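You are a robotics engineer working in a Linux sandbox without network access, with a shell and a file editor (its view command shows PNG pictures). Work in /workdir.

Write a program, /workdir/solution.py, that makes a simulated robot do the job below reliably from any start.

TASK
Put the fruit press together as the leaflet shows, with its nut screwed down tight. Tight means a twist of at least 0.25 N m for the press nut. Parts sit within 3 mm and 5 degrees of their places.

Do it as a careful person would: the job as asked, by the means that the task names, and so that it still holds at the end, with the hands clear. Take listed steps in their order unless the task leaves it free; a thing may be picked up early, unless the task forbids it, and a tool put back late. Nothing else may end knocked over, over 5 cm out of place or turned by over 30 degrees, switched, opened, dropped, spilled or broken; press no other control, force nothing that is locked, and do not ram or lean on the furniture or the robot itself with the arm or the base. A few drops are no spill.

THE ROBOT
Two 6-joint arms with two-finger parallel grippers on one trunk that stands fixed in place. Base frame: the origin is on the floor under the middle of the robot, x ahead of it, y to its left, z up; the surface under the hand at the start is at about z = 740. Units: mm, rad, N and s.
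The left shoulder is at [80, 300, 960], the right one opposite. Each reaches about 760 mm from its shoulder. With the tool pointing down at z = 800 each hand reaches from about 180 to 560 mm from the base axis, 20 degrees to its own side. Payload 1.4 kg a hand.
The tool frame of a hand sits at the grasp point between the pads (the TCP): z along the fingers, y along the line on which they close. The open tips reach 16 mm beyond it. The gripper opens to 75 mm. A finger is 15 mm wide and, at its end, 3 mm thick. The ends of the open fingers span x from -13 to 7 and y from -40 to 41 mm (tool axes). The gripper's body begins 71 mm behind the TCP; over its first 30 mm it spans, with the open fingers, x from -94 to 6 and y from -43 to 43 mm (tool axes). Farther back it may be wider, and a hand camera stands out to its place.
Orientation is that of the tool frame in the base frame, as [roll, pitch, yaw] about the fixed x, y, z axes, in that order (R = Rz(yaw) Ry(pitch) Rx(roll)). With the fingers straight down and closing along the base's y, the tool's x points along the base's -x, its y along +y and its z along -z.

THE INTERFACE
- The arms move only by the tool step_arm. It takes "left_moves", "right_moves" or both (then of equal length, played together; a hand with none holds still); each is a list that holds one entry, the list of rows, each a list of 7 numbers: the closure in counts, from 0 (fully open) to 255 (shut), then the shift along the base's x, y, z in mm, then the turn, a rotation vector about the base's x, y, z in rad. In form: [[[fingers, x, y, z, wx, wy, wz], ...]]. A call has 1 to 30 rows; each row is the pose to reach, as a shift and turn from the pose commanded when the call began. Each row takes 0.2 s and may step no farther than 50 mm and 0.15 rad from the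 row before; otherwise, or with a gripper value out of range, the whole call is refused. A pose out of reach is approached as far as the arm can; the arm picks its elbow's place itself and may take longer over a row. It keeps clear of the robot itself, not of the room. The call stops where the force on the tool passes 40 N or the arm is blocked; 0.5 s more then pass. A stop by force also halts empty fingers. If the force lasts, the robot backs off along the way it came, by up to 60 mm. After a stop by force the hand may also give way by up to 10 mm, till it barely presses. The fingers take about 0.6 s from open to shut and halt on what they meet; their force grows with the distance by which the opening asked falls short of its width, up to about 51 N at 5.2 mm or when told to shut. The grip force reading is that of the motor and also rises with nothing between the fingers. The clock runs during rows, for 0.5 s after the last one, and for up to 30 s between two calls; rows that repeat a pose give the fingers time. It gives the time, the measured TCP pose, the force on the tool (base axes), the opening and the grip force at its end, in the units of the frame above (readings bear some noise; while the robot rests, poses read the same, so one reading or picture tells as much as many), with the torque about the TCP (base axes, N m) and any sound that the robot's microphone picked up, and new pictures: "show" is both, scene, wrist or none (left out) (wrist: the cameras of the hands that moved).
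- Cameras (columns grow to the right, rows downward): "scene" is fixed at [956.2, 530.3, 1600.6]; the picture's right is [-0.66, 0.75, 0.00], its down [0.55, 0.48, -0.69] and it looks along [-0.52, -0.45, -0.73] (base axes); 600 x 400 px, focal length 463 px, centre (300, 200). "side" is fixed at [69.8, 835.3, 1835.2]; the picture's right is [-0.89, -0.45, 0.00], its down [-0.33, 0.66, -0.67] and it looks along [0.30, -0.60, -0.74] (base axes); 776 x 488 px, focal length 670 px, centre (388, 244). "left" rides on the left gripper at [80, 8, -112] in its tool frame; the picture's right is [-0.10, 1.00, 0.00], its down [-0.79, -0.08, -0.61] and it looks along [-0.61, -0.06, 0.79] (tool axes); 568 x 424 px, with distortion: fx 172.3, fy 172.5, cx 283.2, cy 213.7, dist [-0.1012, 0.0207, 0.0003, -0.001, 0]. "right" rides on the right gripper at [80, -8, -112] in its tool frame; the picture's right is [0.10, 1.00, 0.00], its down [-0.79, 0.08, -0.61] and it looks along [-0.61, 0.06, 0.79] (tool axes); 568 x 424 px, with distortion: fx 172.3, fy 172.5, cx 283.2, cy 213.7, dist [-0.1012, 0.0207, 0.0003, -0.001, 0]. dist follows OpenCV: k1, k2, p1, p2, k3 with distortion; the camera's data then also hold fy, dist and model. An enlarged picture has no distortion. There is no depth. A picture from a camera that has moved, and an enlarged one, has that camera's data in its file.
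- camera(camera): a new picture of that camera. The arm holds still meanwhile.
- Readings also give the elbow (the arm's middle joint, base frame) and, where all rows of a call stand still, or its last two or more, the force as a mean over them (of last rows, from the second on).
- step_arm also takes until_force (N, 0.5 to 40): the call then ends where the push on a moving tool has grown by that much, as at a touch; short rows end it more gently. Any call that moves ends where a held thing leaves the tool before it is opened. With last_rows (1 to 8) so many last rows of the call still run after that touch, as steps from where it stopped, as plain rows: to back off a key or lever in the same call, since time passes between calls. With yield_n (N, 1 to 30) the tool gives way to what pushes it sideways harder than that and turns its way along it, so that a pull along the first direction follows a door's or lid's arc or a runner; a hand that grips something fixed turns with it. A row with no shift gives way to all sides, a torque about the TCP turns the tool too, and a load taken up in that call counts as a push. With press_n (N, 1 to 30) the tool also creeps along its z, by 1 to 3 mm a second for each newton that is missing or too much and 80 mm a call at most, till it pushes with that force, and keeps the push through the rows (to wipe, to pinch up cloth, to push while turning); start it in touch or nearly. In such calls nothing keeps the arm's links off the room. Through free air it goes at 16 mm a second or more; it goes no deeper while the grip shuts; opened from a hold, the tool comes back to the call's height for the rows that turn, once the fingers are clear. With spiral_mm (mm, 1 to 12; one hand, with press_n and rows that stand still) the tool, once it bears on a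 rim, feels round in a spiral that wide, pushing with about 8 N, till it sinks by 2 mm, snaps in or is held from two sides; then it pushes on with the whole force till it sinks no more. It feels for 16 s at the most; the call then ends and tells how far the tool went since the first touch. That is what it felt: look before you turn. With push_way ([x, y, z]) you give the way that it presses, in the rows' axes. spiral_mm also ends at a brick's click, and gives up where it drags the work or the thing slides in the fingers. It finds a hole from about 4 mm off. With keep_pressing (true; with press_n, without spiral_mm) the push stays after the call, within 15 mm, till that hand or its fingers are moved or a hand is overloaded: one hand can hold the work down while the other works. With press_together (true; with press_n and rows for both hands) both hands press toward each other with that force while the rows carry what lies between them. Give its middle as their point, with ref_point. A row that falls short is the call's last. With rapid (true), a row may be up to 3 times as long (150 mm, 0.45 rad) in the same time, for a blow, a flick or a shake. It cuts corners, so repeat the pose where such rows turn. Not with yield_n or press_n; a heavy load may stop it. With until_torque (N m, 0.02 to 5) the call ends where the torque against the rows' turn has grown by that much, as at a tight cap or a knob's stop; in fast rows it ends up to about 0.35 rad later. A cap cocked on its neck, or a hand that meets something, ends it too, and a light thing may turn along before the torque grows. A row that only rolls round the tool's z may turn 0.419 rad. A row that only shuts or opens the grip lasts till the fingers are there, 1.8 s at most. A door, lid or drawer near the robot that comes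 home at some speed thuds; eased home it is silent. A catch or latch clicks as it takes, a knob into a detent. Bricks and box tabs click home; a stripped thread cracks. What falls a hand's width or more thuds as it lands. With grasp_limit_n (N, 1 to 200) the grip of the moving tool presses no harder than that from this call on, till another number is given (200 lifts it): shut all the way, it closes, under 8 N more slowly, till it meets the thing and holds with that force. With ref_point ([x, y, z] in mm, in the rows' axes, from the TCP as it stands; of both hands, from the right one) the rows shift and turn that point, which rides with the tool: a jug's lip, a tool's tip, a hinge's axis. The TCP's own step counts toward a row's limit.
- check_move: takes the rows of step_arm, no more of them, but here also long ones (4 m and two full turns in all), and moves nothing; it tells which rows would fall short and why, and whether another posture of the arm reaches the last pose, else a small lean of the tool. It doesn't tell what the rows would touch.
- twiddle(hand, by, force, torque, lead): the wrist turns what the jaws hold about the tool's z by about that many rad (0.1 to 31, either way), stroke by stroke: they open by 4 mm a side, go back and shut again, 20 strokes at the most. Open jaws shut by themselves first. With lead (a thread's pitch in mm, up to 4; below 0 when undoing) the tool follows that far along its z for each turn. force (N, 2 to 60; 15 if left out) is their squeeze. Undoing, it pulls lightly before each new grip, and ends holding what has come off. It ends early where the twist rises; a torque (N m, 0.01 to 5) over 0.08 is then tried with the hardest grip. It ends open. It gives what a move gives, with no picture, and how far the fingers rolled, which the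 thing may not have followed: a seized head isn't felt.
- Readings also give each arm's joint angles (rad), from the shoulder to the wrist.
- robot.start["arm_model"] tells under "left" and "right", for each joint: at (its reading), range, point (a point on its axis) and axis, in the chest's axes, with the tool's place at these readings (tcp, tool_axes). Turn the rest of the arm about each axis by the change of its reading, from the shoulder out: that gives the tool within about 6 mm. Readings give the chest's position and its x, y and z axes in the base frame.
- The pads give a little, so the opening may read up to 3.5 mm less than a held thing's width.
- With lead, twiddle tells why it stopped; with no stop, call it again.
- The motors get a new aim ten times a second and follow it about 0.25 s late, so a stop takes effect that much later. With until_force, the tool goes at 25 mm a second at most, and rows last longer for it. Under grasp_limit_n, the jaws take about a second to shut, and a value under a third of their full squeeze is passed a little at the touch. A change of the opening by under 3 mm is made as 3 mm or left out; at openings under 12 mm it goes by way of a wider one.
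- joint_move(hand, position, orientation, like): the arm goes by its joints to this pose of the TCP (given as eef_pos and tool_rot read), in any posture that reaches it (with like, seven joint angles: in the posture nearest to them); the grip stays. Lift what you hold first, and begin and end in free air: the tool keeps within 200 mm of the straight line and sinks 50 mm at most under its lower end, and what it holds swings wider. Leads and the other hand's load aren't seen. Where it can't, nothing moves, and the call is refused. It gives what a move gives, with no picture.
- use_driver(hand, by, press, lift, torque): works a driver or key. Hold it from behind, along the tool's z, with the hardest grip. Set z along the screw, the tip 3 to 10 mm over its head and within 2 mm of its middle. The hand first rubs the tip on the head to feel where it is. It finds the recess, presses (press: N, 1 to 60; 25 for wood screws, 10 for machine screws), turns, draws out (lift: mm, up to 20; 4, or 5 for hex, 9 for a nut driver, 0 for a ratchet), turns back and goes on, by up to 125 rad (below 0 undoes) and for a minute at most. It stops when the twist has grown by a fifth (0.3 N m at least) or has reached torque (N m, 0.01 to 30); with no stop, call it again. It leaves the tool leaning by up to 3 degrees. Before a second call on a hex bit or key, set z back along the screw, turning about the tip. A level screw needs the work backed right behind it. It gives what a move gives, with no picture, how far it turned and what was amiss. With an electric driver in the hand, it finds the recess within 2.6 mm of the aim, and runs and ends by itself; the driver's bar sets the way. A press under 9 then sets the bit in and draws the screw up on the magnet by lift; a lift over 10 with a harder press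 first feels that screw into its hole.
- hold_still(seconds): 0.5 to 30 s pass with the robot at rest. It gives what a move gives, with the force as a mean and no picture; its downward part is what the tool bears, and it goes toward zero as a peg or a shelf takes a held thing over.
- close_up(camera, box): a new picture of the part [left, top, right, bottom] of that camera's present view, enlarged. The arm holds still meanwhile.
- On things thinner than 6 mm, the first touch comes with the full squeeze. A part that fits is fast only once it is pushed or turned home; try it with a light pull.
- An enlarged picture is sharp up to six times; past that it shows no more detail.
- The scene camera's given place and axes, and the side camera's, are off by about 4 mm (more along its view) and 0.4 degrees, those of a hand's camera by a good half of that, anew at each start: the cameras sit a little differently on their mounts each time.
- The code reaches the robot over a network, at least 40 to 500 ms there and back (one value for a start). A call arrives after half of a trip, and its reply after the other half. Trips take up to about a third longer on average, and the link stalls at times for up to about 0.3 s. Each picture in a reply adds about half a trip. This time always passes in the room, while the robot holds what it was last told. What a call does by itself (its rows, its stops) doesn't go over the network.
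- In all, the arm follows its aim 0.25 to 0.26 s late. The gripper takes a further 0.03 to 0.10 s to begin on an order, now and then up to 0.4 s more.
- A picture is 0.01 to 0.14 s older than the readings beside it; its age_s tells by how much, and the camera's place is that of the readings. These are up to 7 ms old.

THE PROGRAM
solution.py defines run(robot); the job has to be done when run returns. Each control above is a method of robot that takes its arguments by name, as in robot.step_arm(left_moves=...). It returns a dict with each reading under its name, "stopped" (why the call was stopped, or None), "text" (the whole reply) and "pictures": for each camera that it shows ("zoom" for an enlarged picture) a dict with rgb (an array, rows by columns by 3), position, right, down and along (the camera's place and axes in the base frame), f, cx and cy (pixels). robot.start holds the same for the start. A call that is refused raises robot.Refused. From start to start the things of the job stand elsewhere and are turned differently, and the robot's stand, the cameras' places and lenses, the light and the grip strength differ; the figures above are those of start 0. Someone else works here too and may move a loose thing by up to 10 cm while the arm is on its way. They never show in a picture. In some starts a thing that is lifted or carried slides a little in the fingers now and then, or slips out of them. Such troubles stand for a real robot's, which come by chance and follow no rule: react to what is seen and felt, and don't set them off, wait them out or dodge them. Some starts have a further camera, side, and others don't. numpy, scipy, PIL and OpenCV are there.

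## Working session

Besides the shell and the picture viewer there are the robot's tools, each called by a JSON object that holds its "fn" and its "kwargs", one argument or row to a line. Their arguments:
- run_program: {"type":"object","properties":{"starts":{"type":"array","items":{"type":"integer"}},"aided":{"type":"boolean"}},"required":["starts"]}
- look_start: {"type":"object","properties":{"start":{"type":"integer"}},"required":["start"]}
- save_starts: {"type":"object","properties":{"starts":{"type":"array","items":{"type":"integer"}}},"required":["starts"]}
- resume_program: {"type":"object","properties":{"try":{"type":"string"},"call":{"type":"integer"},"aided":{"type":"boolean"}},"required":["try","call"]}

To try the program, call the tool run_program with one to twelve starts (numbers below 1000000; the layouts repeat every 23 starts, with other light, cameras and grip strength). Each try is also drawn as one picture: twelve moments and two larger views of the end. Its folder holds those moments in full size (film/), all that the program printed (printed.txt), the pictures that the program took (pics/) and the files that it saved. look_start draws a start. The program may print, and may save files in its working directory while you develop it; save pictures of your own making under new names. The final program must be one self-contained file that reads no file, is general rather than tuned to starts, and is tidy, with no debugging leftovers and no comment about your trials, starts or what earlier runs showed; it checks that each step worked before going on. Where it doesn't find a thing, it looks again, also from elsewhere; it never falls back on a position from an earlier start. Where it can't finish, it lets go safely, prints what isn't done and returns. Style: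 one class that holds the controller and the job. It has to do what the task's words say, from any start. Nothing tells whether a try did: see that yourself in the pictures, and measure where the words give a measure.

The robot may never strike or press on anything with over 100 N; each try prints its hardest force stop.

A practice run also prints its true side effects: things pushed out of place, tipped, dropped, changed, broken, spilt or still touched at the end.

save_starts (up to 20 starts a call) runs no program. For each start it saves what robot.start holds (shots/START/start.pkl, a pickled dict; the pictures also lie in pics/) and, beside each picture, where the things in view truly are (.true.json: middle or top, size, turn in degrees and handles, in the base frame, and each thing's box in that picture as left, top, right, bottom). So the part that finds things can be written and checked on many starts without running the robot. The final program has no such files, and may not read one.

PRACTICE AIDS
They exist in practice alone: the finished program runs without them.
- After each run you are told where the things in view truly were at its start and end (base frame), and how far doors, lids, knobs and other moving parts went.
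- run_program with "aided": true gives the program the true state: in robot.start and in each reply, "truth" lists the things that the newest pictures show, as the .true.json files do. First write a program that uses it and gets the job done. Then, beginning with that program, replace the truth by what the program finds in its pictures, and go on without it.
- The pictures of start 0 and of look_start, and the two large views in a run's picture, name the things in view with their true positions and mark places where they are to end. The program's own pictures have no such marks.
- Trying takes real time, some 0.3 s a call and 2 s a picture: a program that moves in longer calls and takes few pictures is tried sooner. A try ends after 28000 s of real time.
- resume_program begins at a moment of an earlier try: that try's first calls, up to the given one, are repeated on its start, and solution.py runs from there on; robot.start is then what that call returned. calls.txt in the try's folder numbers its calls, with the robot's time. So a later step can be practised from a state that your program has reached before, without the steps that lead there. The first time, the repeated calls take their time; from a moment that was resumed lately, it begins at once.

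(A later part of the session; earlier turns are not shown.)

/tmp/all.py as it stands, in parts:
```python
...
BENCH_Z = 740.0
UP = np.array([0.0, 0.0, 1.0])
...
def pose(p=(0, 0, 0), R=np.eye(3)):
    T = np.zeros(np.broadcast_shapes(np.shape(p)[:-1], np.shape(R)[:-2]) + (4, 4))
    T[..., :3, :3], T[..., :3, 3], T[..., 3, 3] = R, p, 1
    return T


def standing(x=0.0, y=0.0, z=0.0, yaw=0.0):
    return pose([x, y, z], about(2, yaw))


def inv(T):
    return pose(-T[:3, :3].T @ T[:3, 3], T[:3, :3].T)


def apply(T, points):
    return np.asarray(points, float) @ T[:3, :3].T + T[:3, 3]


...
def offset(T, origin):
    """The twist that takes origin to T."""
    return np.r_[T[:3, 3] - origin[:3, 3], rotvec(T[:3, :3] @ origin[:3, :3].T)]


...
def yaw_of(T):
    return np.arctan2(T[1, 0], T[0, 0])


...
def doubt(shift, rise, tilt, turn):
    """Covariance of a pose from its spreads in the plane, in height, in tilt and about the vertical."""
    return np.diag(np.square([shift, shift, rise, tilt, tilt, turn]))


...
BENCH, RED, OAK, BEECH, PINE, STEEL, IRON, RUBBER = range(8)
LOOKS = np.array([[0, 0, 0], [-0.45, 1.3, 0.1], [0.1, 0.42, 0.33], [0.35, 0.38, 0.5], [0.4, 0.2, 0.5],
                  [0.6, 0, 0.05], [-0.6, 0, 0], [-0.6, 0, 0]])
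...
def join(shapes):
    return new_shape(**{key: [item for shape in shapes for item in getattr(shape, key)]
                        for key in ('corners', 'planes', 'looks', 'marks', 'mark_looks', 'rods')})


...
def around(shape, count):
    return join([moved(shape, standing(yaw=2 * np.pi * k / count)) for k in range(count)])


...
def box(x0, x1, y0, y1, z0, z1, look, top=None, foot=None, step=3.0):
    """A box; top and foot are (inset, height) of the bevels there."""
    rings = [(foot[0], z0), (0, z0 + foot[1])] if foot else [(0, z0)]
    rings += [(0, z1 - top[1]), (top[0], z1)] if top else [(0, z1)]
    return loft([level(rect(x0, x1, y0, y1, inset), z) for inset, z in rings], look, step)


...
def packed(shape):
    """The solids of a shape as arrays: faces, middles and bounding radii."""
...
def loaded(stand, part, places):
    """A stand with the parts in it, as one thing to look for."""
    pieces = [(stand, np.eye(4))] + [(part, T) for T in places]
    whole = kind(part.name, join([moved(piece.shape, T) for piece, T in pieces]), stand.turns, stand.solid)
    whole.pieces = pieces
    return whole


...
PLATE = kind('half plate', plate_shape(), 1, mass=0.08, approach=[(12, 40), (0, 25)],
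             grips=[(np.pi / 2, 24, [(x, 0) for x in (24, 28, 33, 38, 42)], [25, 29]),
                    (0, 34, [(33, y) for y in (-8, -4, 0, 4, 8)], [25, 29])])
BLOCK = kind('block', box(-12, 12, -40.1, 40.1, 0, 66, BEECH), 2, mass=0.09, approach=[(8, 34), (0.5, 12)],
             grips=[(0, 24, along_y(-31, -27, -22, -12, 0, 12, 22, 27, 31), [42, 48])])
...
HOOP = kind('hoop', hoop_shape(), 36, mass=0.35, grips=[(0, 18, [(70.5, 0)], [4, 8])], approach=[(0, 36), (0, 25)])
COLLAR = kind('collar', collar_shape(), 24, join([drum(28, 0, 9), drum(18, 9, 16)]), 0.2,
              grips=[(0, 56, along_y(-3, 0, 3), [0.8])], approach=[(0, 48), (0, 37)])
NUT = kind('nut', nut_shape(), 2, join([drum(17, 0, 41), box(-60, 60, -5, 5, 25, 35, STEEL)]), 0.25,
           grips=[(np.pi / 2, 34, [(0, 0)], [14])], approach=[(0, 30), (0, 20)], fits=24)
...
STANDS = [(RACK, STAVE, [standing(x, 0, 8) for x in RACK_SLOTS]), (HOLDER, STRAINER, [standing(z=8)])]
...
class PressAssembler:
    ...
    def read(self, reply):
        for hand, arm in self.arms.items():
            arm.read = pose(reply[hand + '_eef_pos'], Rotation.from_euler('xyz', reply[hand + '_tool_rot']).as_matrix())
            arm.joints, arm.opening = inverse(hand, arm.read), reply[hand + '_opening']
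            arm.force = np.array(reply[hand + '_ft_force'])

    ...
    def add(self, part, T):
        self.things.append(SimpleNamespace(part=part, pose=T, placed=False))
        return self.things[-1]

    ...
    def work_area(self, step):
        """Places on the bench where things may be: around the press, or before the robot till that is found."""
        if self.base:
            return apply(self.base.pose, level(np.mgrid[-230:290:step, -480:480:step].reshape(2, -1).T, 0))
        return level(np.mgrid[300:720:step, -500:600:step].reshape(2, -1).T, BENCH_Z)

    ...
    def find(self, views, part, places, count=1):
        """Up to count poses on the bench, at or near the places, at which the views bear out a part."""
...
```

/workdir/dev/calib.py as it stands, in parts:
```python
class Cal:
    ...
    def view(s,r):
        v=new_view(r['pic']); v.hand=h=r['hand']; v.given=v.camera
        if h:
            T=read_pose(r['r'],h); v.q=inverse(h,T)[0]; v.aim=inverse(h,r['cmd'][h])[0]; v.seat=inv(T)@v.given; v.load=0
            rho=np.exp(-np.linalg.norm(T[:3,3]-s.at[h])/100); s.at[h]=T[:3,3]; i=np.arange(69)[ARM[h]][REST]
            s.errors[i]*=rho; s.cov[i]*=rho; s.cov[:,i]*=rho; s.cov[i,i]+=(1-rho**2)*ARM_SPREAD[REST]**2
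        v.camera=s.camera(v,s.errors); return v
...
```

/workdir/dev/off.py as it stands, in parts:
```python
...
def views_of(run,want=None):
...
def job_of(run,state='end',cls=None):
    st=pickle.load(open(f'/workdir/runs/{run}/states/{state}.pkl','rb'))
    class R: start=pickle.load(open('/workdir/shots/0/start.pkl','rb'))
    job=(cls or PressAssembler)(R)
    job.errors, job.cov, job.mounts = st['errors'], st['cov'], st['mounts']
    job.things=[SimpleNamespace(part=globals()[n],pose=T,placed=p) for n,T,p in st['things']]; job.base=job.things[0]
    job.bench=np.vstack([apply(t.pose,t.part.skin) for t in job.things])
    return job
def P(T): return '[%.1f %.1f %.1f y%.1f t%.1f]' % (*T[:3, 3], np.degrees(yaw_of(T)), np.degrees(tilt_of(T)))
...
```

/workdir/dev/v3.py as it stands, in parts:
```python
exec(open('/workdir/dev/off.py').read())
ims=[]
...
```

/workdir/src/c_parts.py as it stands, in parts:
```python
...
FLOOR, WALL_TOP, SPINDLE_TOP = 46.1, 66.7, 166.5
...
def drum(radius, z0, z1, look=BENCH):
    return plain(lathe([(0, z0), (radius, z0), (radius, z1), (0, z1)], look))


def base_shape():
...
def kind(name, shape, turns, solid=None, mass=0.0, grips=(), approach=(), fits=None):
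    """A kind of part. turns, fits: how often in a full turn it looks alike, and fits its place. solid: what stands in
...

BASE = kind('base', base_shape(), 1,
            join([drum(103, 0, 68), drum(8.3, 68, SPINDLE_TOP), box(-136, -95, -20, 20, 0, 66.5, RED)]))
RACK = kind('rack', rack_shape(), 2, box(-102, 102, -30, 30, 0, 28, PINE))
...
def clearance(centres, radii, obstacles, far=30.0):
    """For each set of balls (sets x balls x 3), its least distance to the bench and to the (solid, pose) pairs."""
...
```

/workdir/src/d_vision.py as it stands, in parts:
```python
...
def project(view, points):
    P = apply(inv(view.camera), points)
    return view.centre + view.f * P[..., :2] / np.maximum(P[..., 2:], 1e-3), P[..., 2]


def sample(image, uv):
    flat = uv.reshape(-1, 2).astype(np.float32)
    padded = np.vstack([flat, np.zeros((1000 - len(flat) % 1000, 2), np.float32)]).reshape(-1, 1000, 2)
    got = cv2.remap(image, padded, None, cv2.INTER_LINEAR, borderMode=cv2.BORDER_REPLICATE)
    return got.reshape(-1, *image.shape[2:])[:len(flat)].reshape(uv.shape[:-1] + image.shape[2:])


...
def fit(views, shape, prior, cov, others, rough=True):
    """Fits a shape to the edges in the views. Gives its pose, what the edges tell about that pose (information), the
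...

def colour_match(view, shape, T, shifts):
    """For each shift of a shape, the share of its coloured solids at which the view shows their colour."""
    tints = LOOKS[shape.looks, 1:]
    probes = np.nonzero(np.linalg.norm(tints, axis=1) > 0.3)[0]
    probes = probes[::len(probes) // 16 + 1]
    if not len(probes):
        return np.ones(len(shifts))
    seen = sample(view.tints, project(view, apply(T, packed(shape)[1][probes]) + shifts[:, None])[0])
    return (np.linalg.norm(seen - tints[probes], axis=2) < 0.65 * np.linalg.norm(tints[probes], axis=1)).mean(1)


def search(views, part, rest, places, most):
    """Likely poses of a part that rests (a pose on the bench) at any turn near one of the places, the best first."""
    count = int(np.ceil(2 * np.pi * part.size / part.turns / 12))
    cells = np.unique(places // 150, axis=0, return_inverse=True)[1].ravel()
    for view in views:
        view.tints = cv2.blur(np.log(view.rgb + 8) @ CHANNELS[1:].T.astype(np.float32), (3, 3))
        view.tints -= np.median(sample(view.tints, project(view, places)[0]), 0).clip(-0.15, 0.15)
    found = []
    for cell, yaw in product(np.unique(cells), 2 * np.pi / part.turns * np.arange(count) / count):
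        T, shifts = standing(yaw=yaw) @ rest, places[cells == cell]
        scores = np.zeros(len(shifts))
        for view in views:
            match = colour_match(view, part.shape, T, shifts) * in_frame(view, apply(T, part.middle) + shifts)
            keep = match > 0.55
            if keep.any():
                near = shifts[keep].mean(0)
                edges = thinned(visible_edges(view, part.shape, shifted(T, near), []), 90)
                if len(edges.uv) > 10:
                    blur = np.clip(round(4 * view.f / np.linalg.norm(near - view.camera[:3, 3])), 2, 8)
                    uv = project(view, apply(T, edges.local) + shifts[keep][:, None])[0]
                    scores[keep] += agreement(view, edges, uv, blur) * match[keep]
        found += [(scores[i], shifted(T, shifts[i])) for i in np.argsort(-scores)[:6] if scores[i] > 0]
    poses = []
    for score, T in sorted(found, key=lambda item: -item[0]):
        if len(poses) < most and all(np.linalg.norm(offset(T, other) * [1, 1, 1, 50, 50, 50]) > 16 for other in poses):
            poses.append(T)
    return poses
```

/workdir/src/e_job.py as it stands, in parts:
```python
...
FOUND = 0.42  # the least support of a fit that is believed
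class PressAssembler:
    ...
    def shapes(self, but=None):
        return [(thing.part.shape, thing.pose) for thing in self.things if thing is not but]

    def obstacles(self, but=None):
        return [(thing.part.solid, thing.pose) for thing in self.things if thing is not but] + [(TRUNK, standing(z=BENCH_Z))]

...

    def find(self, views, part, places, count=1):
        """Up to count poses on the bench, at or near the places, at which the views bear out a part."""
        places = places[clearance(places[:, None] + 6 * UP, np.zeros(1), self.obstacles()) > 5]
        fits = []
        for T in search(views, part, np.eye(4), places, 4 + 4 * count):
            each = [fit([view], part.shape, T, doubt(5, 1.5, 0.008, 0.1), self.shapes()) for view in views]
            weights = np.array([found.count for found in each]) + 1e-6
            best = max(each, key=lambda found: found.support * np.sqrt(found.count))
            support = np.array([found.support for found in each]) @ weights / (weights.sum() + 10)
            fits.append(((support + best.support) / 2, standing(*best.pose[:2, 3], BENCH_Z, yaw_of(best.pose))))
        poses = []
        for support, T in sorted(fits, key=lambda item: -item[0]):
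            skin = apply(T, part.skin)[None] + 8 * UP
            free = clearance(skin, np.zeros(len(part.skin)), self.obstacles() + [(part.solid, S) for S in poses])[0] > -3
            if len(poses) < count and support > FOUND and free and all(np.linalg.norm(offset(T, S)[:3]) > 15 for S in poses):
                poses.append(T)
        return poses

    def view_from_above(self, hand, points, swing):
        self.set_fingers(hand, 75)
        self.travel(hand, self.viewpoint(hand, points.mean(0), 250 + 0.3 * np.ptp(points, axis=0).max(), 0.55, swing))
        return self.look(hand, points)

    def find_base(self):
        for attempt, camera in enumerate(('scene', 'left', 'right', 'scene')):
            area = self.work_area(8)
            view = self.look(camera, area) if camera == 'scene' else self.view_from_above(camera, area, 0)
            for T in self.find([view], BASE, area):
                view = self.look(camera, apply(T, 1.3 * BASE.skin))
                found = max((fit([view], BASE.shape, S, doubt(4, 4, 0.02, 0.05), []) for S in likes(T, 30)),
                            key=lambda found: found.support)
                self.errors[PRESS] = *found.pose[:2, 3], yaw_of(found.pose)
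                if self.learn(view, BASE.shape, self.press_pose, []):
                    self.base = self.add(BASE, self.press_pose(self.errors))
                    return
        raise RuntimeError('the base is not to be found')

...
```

View /workdir/pics/c3_survey.png

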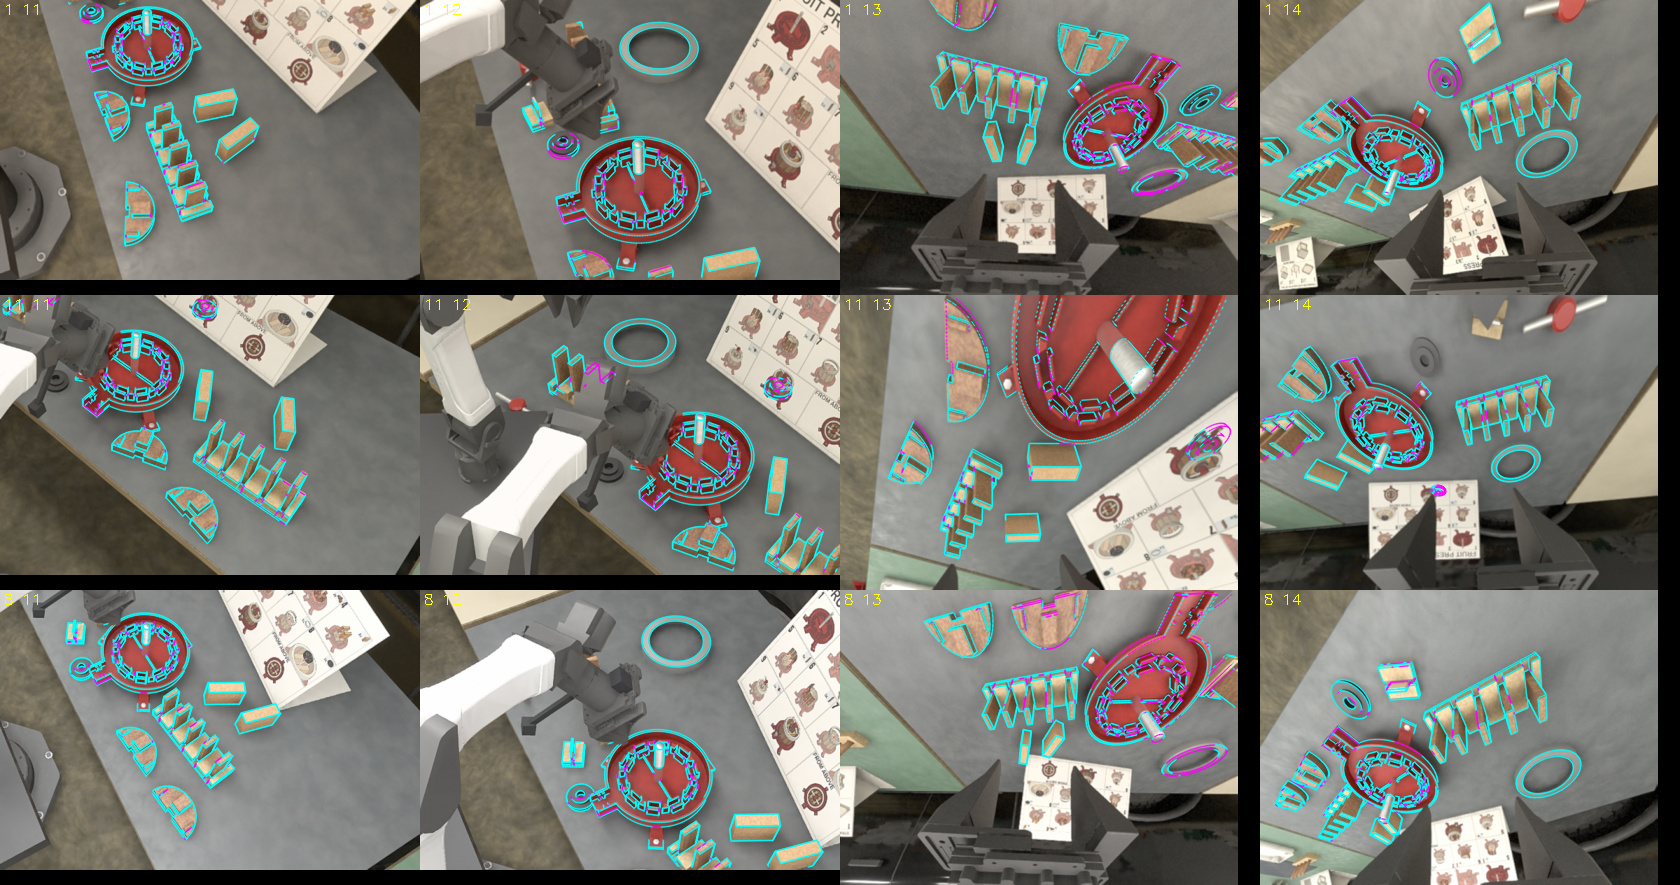

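```bash
cd /workdir && cat > dev/v4.py <<'E'
exec(open('/workdir/dev/off.py').read())
import cProfile,pstats
run='008_start0'; V=views_of(run); J=job_of(run); J.things=J.things[:1]; area=J.work_area(6)
def go():
    for part,count in [[loaded(*STANDS[0]), 2], [BLOCK, 2], [PLATE, 2], [loaded(*STANDS[1]), 1], [NUT, 1], [COLLAR, 1], [HOOP, 1]]:
        t=time.time()
        for T in J.find([V[n] for n in (11,12,13,14)],part,area,count):
            for piece, place in getattr(part, 'pieces', [(part, np.eye(4))]): J.add(piece, T @ place)
            print(part.name,P(T),time.time()-t)
cProfile.run('go()','/tmp/prof'); pstats.Stats('/tmp/prof').sort_stats('cumtime').print_stats(18)
E
python dev/v4.py | cut -c1-150
```

```text
stave [498.5 246.9 740.0 y90.2 t0.0] 14.599985361099243
stave [511.6 -257.8 740.0 y84.5 t0.0] 14.60004711151123
block [618.4 -347.1 740.0 y105.7 t0.0] 4.441670179367065
block [613.9 -249.4 740.0 y93.2 t0.0] 4.441713571548462
half plate [337.5 -370.2 740.0 y1.5 t0.0] 8.361835241317749
strainer [514.2 90.2 740.0 y30.4 t0.0] 4.304260730743408
collar [361.8 57.5 740.0 y0.2 t0.0] 1.8289859294891357
hoop [636.5 304.8 740.0 y3.2 t0.0] 2.433300495147705
Fri Dec 25 10:51:08 2026    /tmp/prof

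         8752019 function calls (8751507 primitive calls) in 39.763 seconds

   Ordered by: cumulative time
   List reduced from 255 to 18 due to restriction <18>

   ncalls  tottime  percall  cumtime  percall filename:lineno(function)
        1    0.000    0.000   39.763   39.763 {built-in method builtins.exec}
        1    0.000    0.000   39.763   39.763 <string>:1(<module>)
        1    0.000    0.000   39.763   39.763 /workdir/dev/v4.py:4(go)
        7    0.013    0.002   39.757    5.680 /tmp/all.py:1070(find)
        7    1.089    0.156   24.382    3.483 /tmp/all.py:735(search)
     6619    2.454    0.000   16.239    0.002 /tmp/all.py:591(visible_edges)
      272    0.197    0.001   15.148    0.056 /tmp/all.py:693(fit)
7297/6787    0.215    0.000   10.654    0.002 {built-in method builtins.sum}
      272    0.230    0.001    9.439    0.035 /tmp/all.py:672(rough_fit)
     6041    0.467    0.000    8.412    0.001 /tmp/all.py:656(agreement)
     1020    0.503    0.000    8.066    0.008 /tmp/all.py:687(<genexpr>)
    44410    3.864    0.000    7.620    0.000 /tmp/all.py:320(cast)
    18123    0.136    0.000    7.493    0.000 /tmp/all.py:661(<genexpr>)
    29748    0.228    0.000    5.936    0.000 /tmp/all.py:584(sample)
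    28285    5.375    0.000    5.375    0.000 {built-in method numpy._core._multiarray_umath.c_einsum}
    29748    4.797    0.000    4.797    0.000 {remap}
    15820    0.821    0.000    4.497    0.000 /tmp/all.py:724(colour_match)
```

```bash
cd /workdir && python - <<'E'
p='/workdir/src/c_parts.py'; s=open(p).read()
s=s.replace('''BASE = kind('base', base_shape(), 1,
            join([drum(103, 0, 68), drum(8.3, 68, SPINDLE_TOP), box(-136, -95, -20, 20, 0, 66.5, RED)]))''',
'''BASE = kind('base', base_shape(), 1, join([drum(103, 41, 68), drum(8.3, 68, SPINDLE_TOP), box(-136, -95, -20, 20, 41, 66.5, RED),
                                           around(join([box(80, 105, -14, 14, 0, 41, RED), box(95, 127, -14, 14, 0, 12, RED)]), 3)]))''')
open(p,'w').write(s)
p='/workdir/src/d_vision.py'; s=open(p).read()
a=s.index("def colour_match"); b=s.index("def search")
s=s[:a]+'''def colour_match(view, shape, T, shifts):
    """For each shift of a shape, the share of its solids at which the view shows their colour."""
    probes = slice(None, None, len(shape.looks) // 12 + 1)
    tints = LOOKS[shape.looks, 1:][probes]
    seen = sample(view.tints, project(view, apply(T, packed(shape)[1][probes]) + shifts[:, None])[0])
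    return (np.linalg.norm(seen - tints, axis=2) < np.maximum(0.65 * np.linalg.norm(tints, axis=1), 0.22)).mean(1)


'''+s[b:]
s=s.replace("count = int(np.ceil(2 * np.pi * part.size / part.turns / 12))","count = int(np.ceil(2 * np.pi * part.size / part.turns / 15))").replace("places // 150","places // 180")
s=s.replace("for cell, yaw in product(np.unique(cells), 2 * np.pi / part.turns * np.arange(count) / count):","for cell, yaw in product(np.unique(cells), 2 * np.pi / part.turns * np.arange(count) / count):")
open(p,'w').write(s)
p='/workdir/src/e_job.py'; s=open(p).read()
a=s.index("    def find(self"); b=s.index("    def view_from_above")
s=s[:a]+'''    def find(self, part, sights, count=1):
        """Up to count poses at which a part stands on the bench. sights: pairs of views and places that they show."""
        fits = []
        for views, places in sights:
            places = places[clearance(places[:, None] + 6 * UP, np.zeros(1), self.obstacles()) > 3]
            for T in search(views, part, np.eye(4), places, 3 + 3 * count):
                each = [fit([view], part.shape, T, doubt(5, 2, 0.008, 0.1), self.shapes(), rough=False) for view in views]
                counts = np.array([found.count for found in each])
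                best = max(each, key=lambda found: found.support * np.sqrt(found.count))
                support = np.array([found.support for found in each]) @ counts / (counts.sum() + 10)
                fits.append(((support + best.support) / 2, standing(*best.pose[:2, 3], BENCH_Z, yaw_of(best.pose))))
        poses = []
        for support, T in sorted(fits, key=lambda item: -item[0]):
            inside = apply(T, np.vstack([part.skin, (part.skin + part.middle) / 2]))[None] + 3 * UP
            free = clearance(inside, np.zeros(inside.shape[1]), self.obstacles() + [(part.solid, S) for S in poses])[0] > -4
            if len(poses) < count and support > FOUND and free and all(np.linalg.norm(offset(T, S)[:3]) > 20 for S in poses):
                poses.append(T)
        self.last_fits = fits
        return poses

'''+s[b:]
s=s.replace("for T in self.find([view], BASE, area):","for T in self.find(BASE, [([view], area)]):")
open(p,'w').write(s)
E
cat > dev/v4.py <<'E'
exec(open('/workdir/dev/off.py').read())
for s in sys.argv[1].split(','):
    run='008_start'+s; V=views_of(run); J=job_of(run); J.things=J.things[:1]; area=J.work_area(7); ac=apply(inv(J.base.pose),area)[:,1]
    sights=[([V[11],V[13]],area[ac<0]),([V[12],V[14]],area[ac>=0])]; t0=time.time()
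    for part,count in [[loaded(*STANDS[0]), 2], [BLOCK, 2], [PLATE, 2], [loaded(*STANDS[1]), 1], [NUT, 1], [COLLAR, 1], [HOOP, 1]]:
        t=time.time(); got=J.find(part,sights,count)
        for T in got:
            for piece, place in getattr(part, 'pieces', [(part, np.eye(4))]): J.add(piece, T @ place)
        out=[]
        for sup,T in sorted(J.last_fits,key=lambda x:-x[0]):
            if all(np.linalg.norm(T[:2,3]-o[1][:2,3])>12 for o in out): out.append((sup,T))
        print(s,'%-10s %.1fs'%(part.name,time.time()-t),len(got),' '.join('%.2f(%d,%d,%d)'%(a,T[0,3],T[1,3],np.degrees(yaw_of(T))) for a,T in out[:count+2]))
E
python dev/v4.py 0,1,5 & python dev/v4.py 11,8,14 > /tmp/o2; wait; cat /tmp/o2
```

```text
0 stave      3.9s 2 0.78(498,246,90) 0.72(511,-257,84) 0.63(516,-216,84) 0.61(498,204,90)
0 block      0.9s 2 0.81(618,-347,105) 0.79(614,-249,93) 0.32(469,159,-17) 0.29(465,182,122)
0 half plate 1.6s 2 0.82(337,-370,1) 0.78(353,-96,-26) 0.55(541,-307,174) 0.50(549,-221,174)
0 strainer   0.7s 1 0.73(514,90,30) 0.41(625,-361,60) 0.35(544,-314,-8)
0 nut        3.3s 1 0.76(408,357,102) 0.46(463,-157,154) 0.38(424,-124,18)
0 collar     0.6s 1 0.71(364,59,0) 0.35(771,-60,0) 0.31(702,-199,0)
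0 hoop       0.7s 1 0.81(638,305,0) 0.34(781,-85,0) 0.32(752,-131,-7)
1 stave      4.4s 2 0.74(523,238,88) 0.73(492,-322,89) 0.57(493,-279,89) 0.54(521,197,88)
1 block      1.0s 2 0.79(619,-321,107) 0.79(610,-232,83) 0.46(400,-175,4) 0.36(602,-245,50)
1 half plate 2.0s 2 0.78(385,-162,2) 0.75(365,-374,-19) 0.46(459,-276,0) 0.45(458,-361,0)
1 strainer   0.9s 1 0.76(414,210,6) 0.72(636,-229,86)
1 nut        3.5s 1 0.65(427,331,75) 0.55(809,-80,-3) 0.34(590,-91,128)
1 collar     0.5s 1 0.68(443,132,0) 0.44(804,-48,0) 0.30(776,-69,0)
1 hoop       0.7s 1 0.82(691,299,6) 0.29(780,70,-1) 0.29(824,-178,5)
5 stave      4.3s 2 0.74(599,195,137) 0.71(257,539,131) 0.56(568,224,137) 0.54(285,507,131)
5 block      1.0s 2 0.79(700,258,106) 0.75(578,385,138) 0.40(175,399,106) 0.38(180,423,43)
5 half plate 2.1s 2 0.80(616,14,48) 0.78(432,160,74) 0.38(545,204,49) 0.37(200,552,37)
5 strainer   0.9s 1 0.73(198,421,39) 0.39(204,433,-6) 0.39(667,201,118)
5 nut        3.9s 1 0.70(112,564,148) 0.44(528,403,21) 0.40(525,419,-2)
5 collar     0.6s 1 0.73(287,318,0) 0.31(640,527,0) 0.31(567,645,0)
5 hoop       0.7s 1 0.81(376,683,8) 0.32(662,560,4) 0.29(695,508,4)
11 stave      4.1s 2 0.77(639,126,137) 0.69(237,556,141) 0.57(671,100,137) 0.56(608,156,137)
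11 block      0.9s 2 0.80(731,235,-11) 0.78(579,312,166) 0.45(172,623,165) 0.44(635,558,140)
11 half plate 1.7s 2 0.80(512,50,35) 0.78(434,178,65) 0.43(623,102,50) 0.40(216,641,-163)
11 strainer   0.7s 0 0.53(746,266,154) 0.33(712,121,74) 0.25(717,109,0)
11 nut        3.8s 1 0.63(83,530,142) 0.31(528,408,154) 0.31(525,422,167)
11 collar     0.5s 0 0.35(40,529,0) 0.32(700,438,0) 0.27(615,542,0)
11 hoop       0.7s 1 0.82(334,728,0) 0.31(674,530,0) 0.30(612,604,0)
8 stave      4.4s 2 0.75(513,-372,97) 0.74(503,97,81) 0.59(505,-331,97) 0.57(497,56,81)
8 block      1.0s 2 0.80(631,-317,62) 0.79(662,-402,77) 0.52(634,-398,77) 0.39(533,-32,37)
8 half plate 1.9s 2 0.79(380,-335,6) 0.79(388,-484,7) 0.48(476,-331,8) 0.46(486,-423,7)
8 strainer   0.9s 1 0.71(403,3,150) 0.64(657,-312,61) 0.37(725,-407,163)
8 nut        3.4s 1 0.44(600,-185,115) 0.44(582,-201,0) 0.43(520,-224,153)
8 collar     0.5s 1 0.71(374,-94,0) 0.41(789,-167,0) 0.37(769,-291,0)
8 hoop       0.7s 1 0.82(740,168,10) 0.44(798,-270,-17) 0.34(789,-380,0)
14 stave      4.7s 2 0.78(525,239,91) 0.74(545,-242,94) 0.60(525,197,91) 0.59(541,-200,94)
14 block      0.9s 2 0.74(662,-201,78) 0.70(665,-252,92) 0.39(487,190,28) 0.39(485,177,116)
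14 half plate 1.8s 1 0.81(406,-295,5) 0.48(578,-284,-178) 0.45(466,-311,144) 0.43(492,195,1)
14 strainer   0.9s 1 0.66(403,283,2) 0.38(608,-306,145) 0.32(591,-303,81)
14 nut        3.1s 1 0.72(412,418,74) 0.39(433,-84,0) 0.38(454,-60,0)
14 collar     0.5s 1 0.64(418,176,0) 0.52(807,-239,0) 0.35(806,16,0)
14 hoop       0.7s 1 0.81(724,332,4) 0.32(797,-52,0) 0.30(831,-31,5)
```

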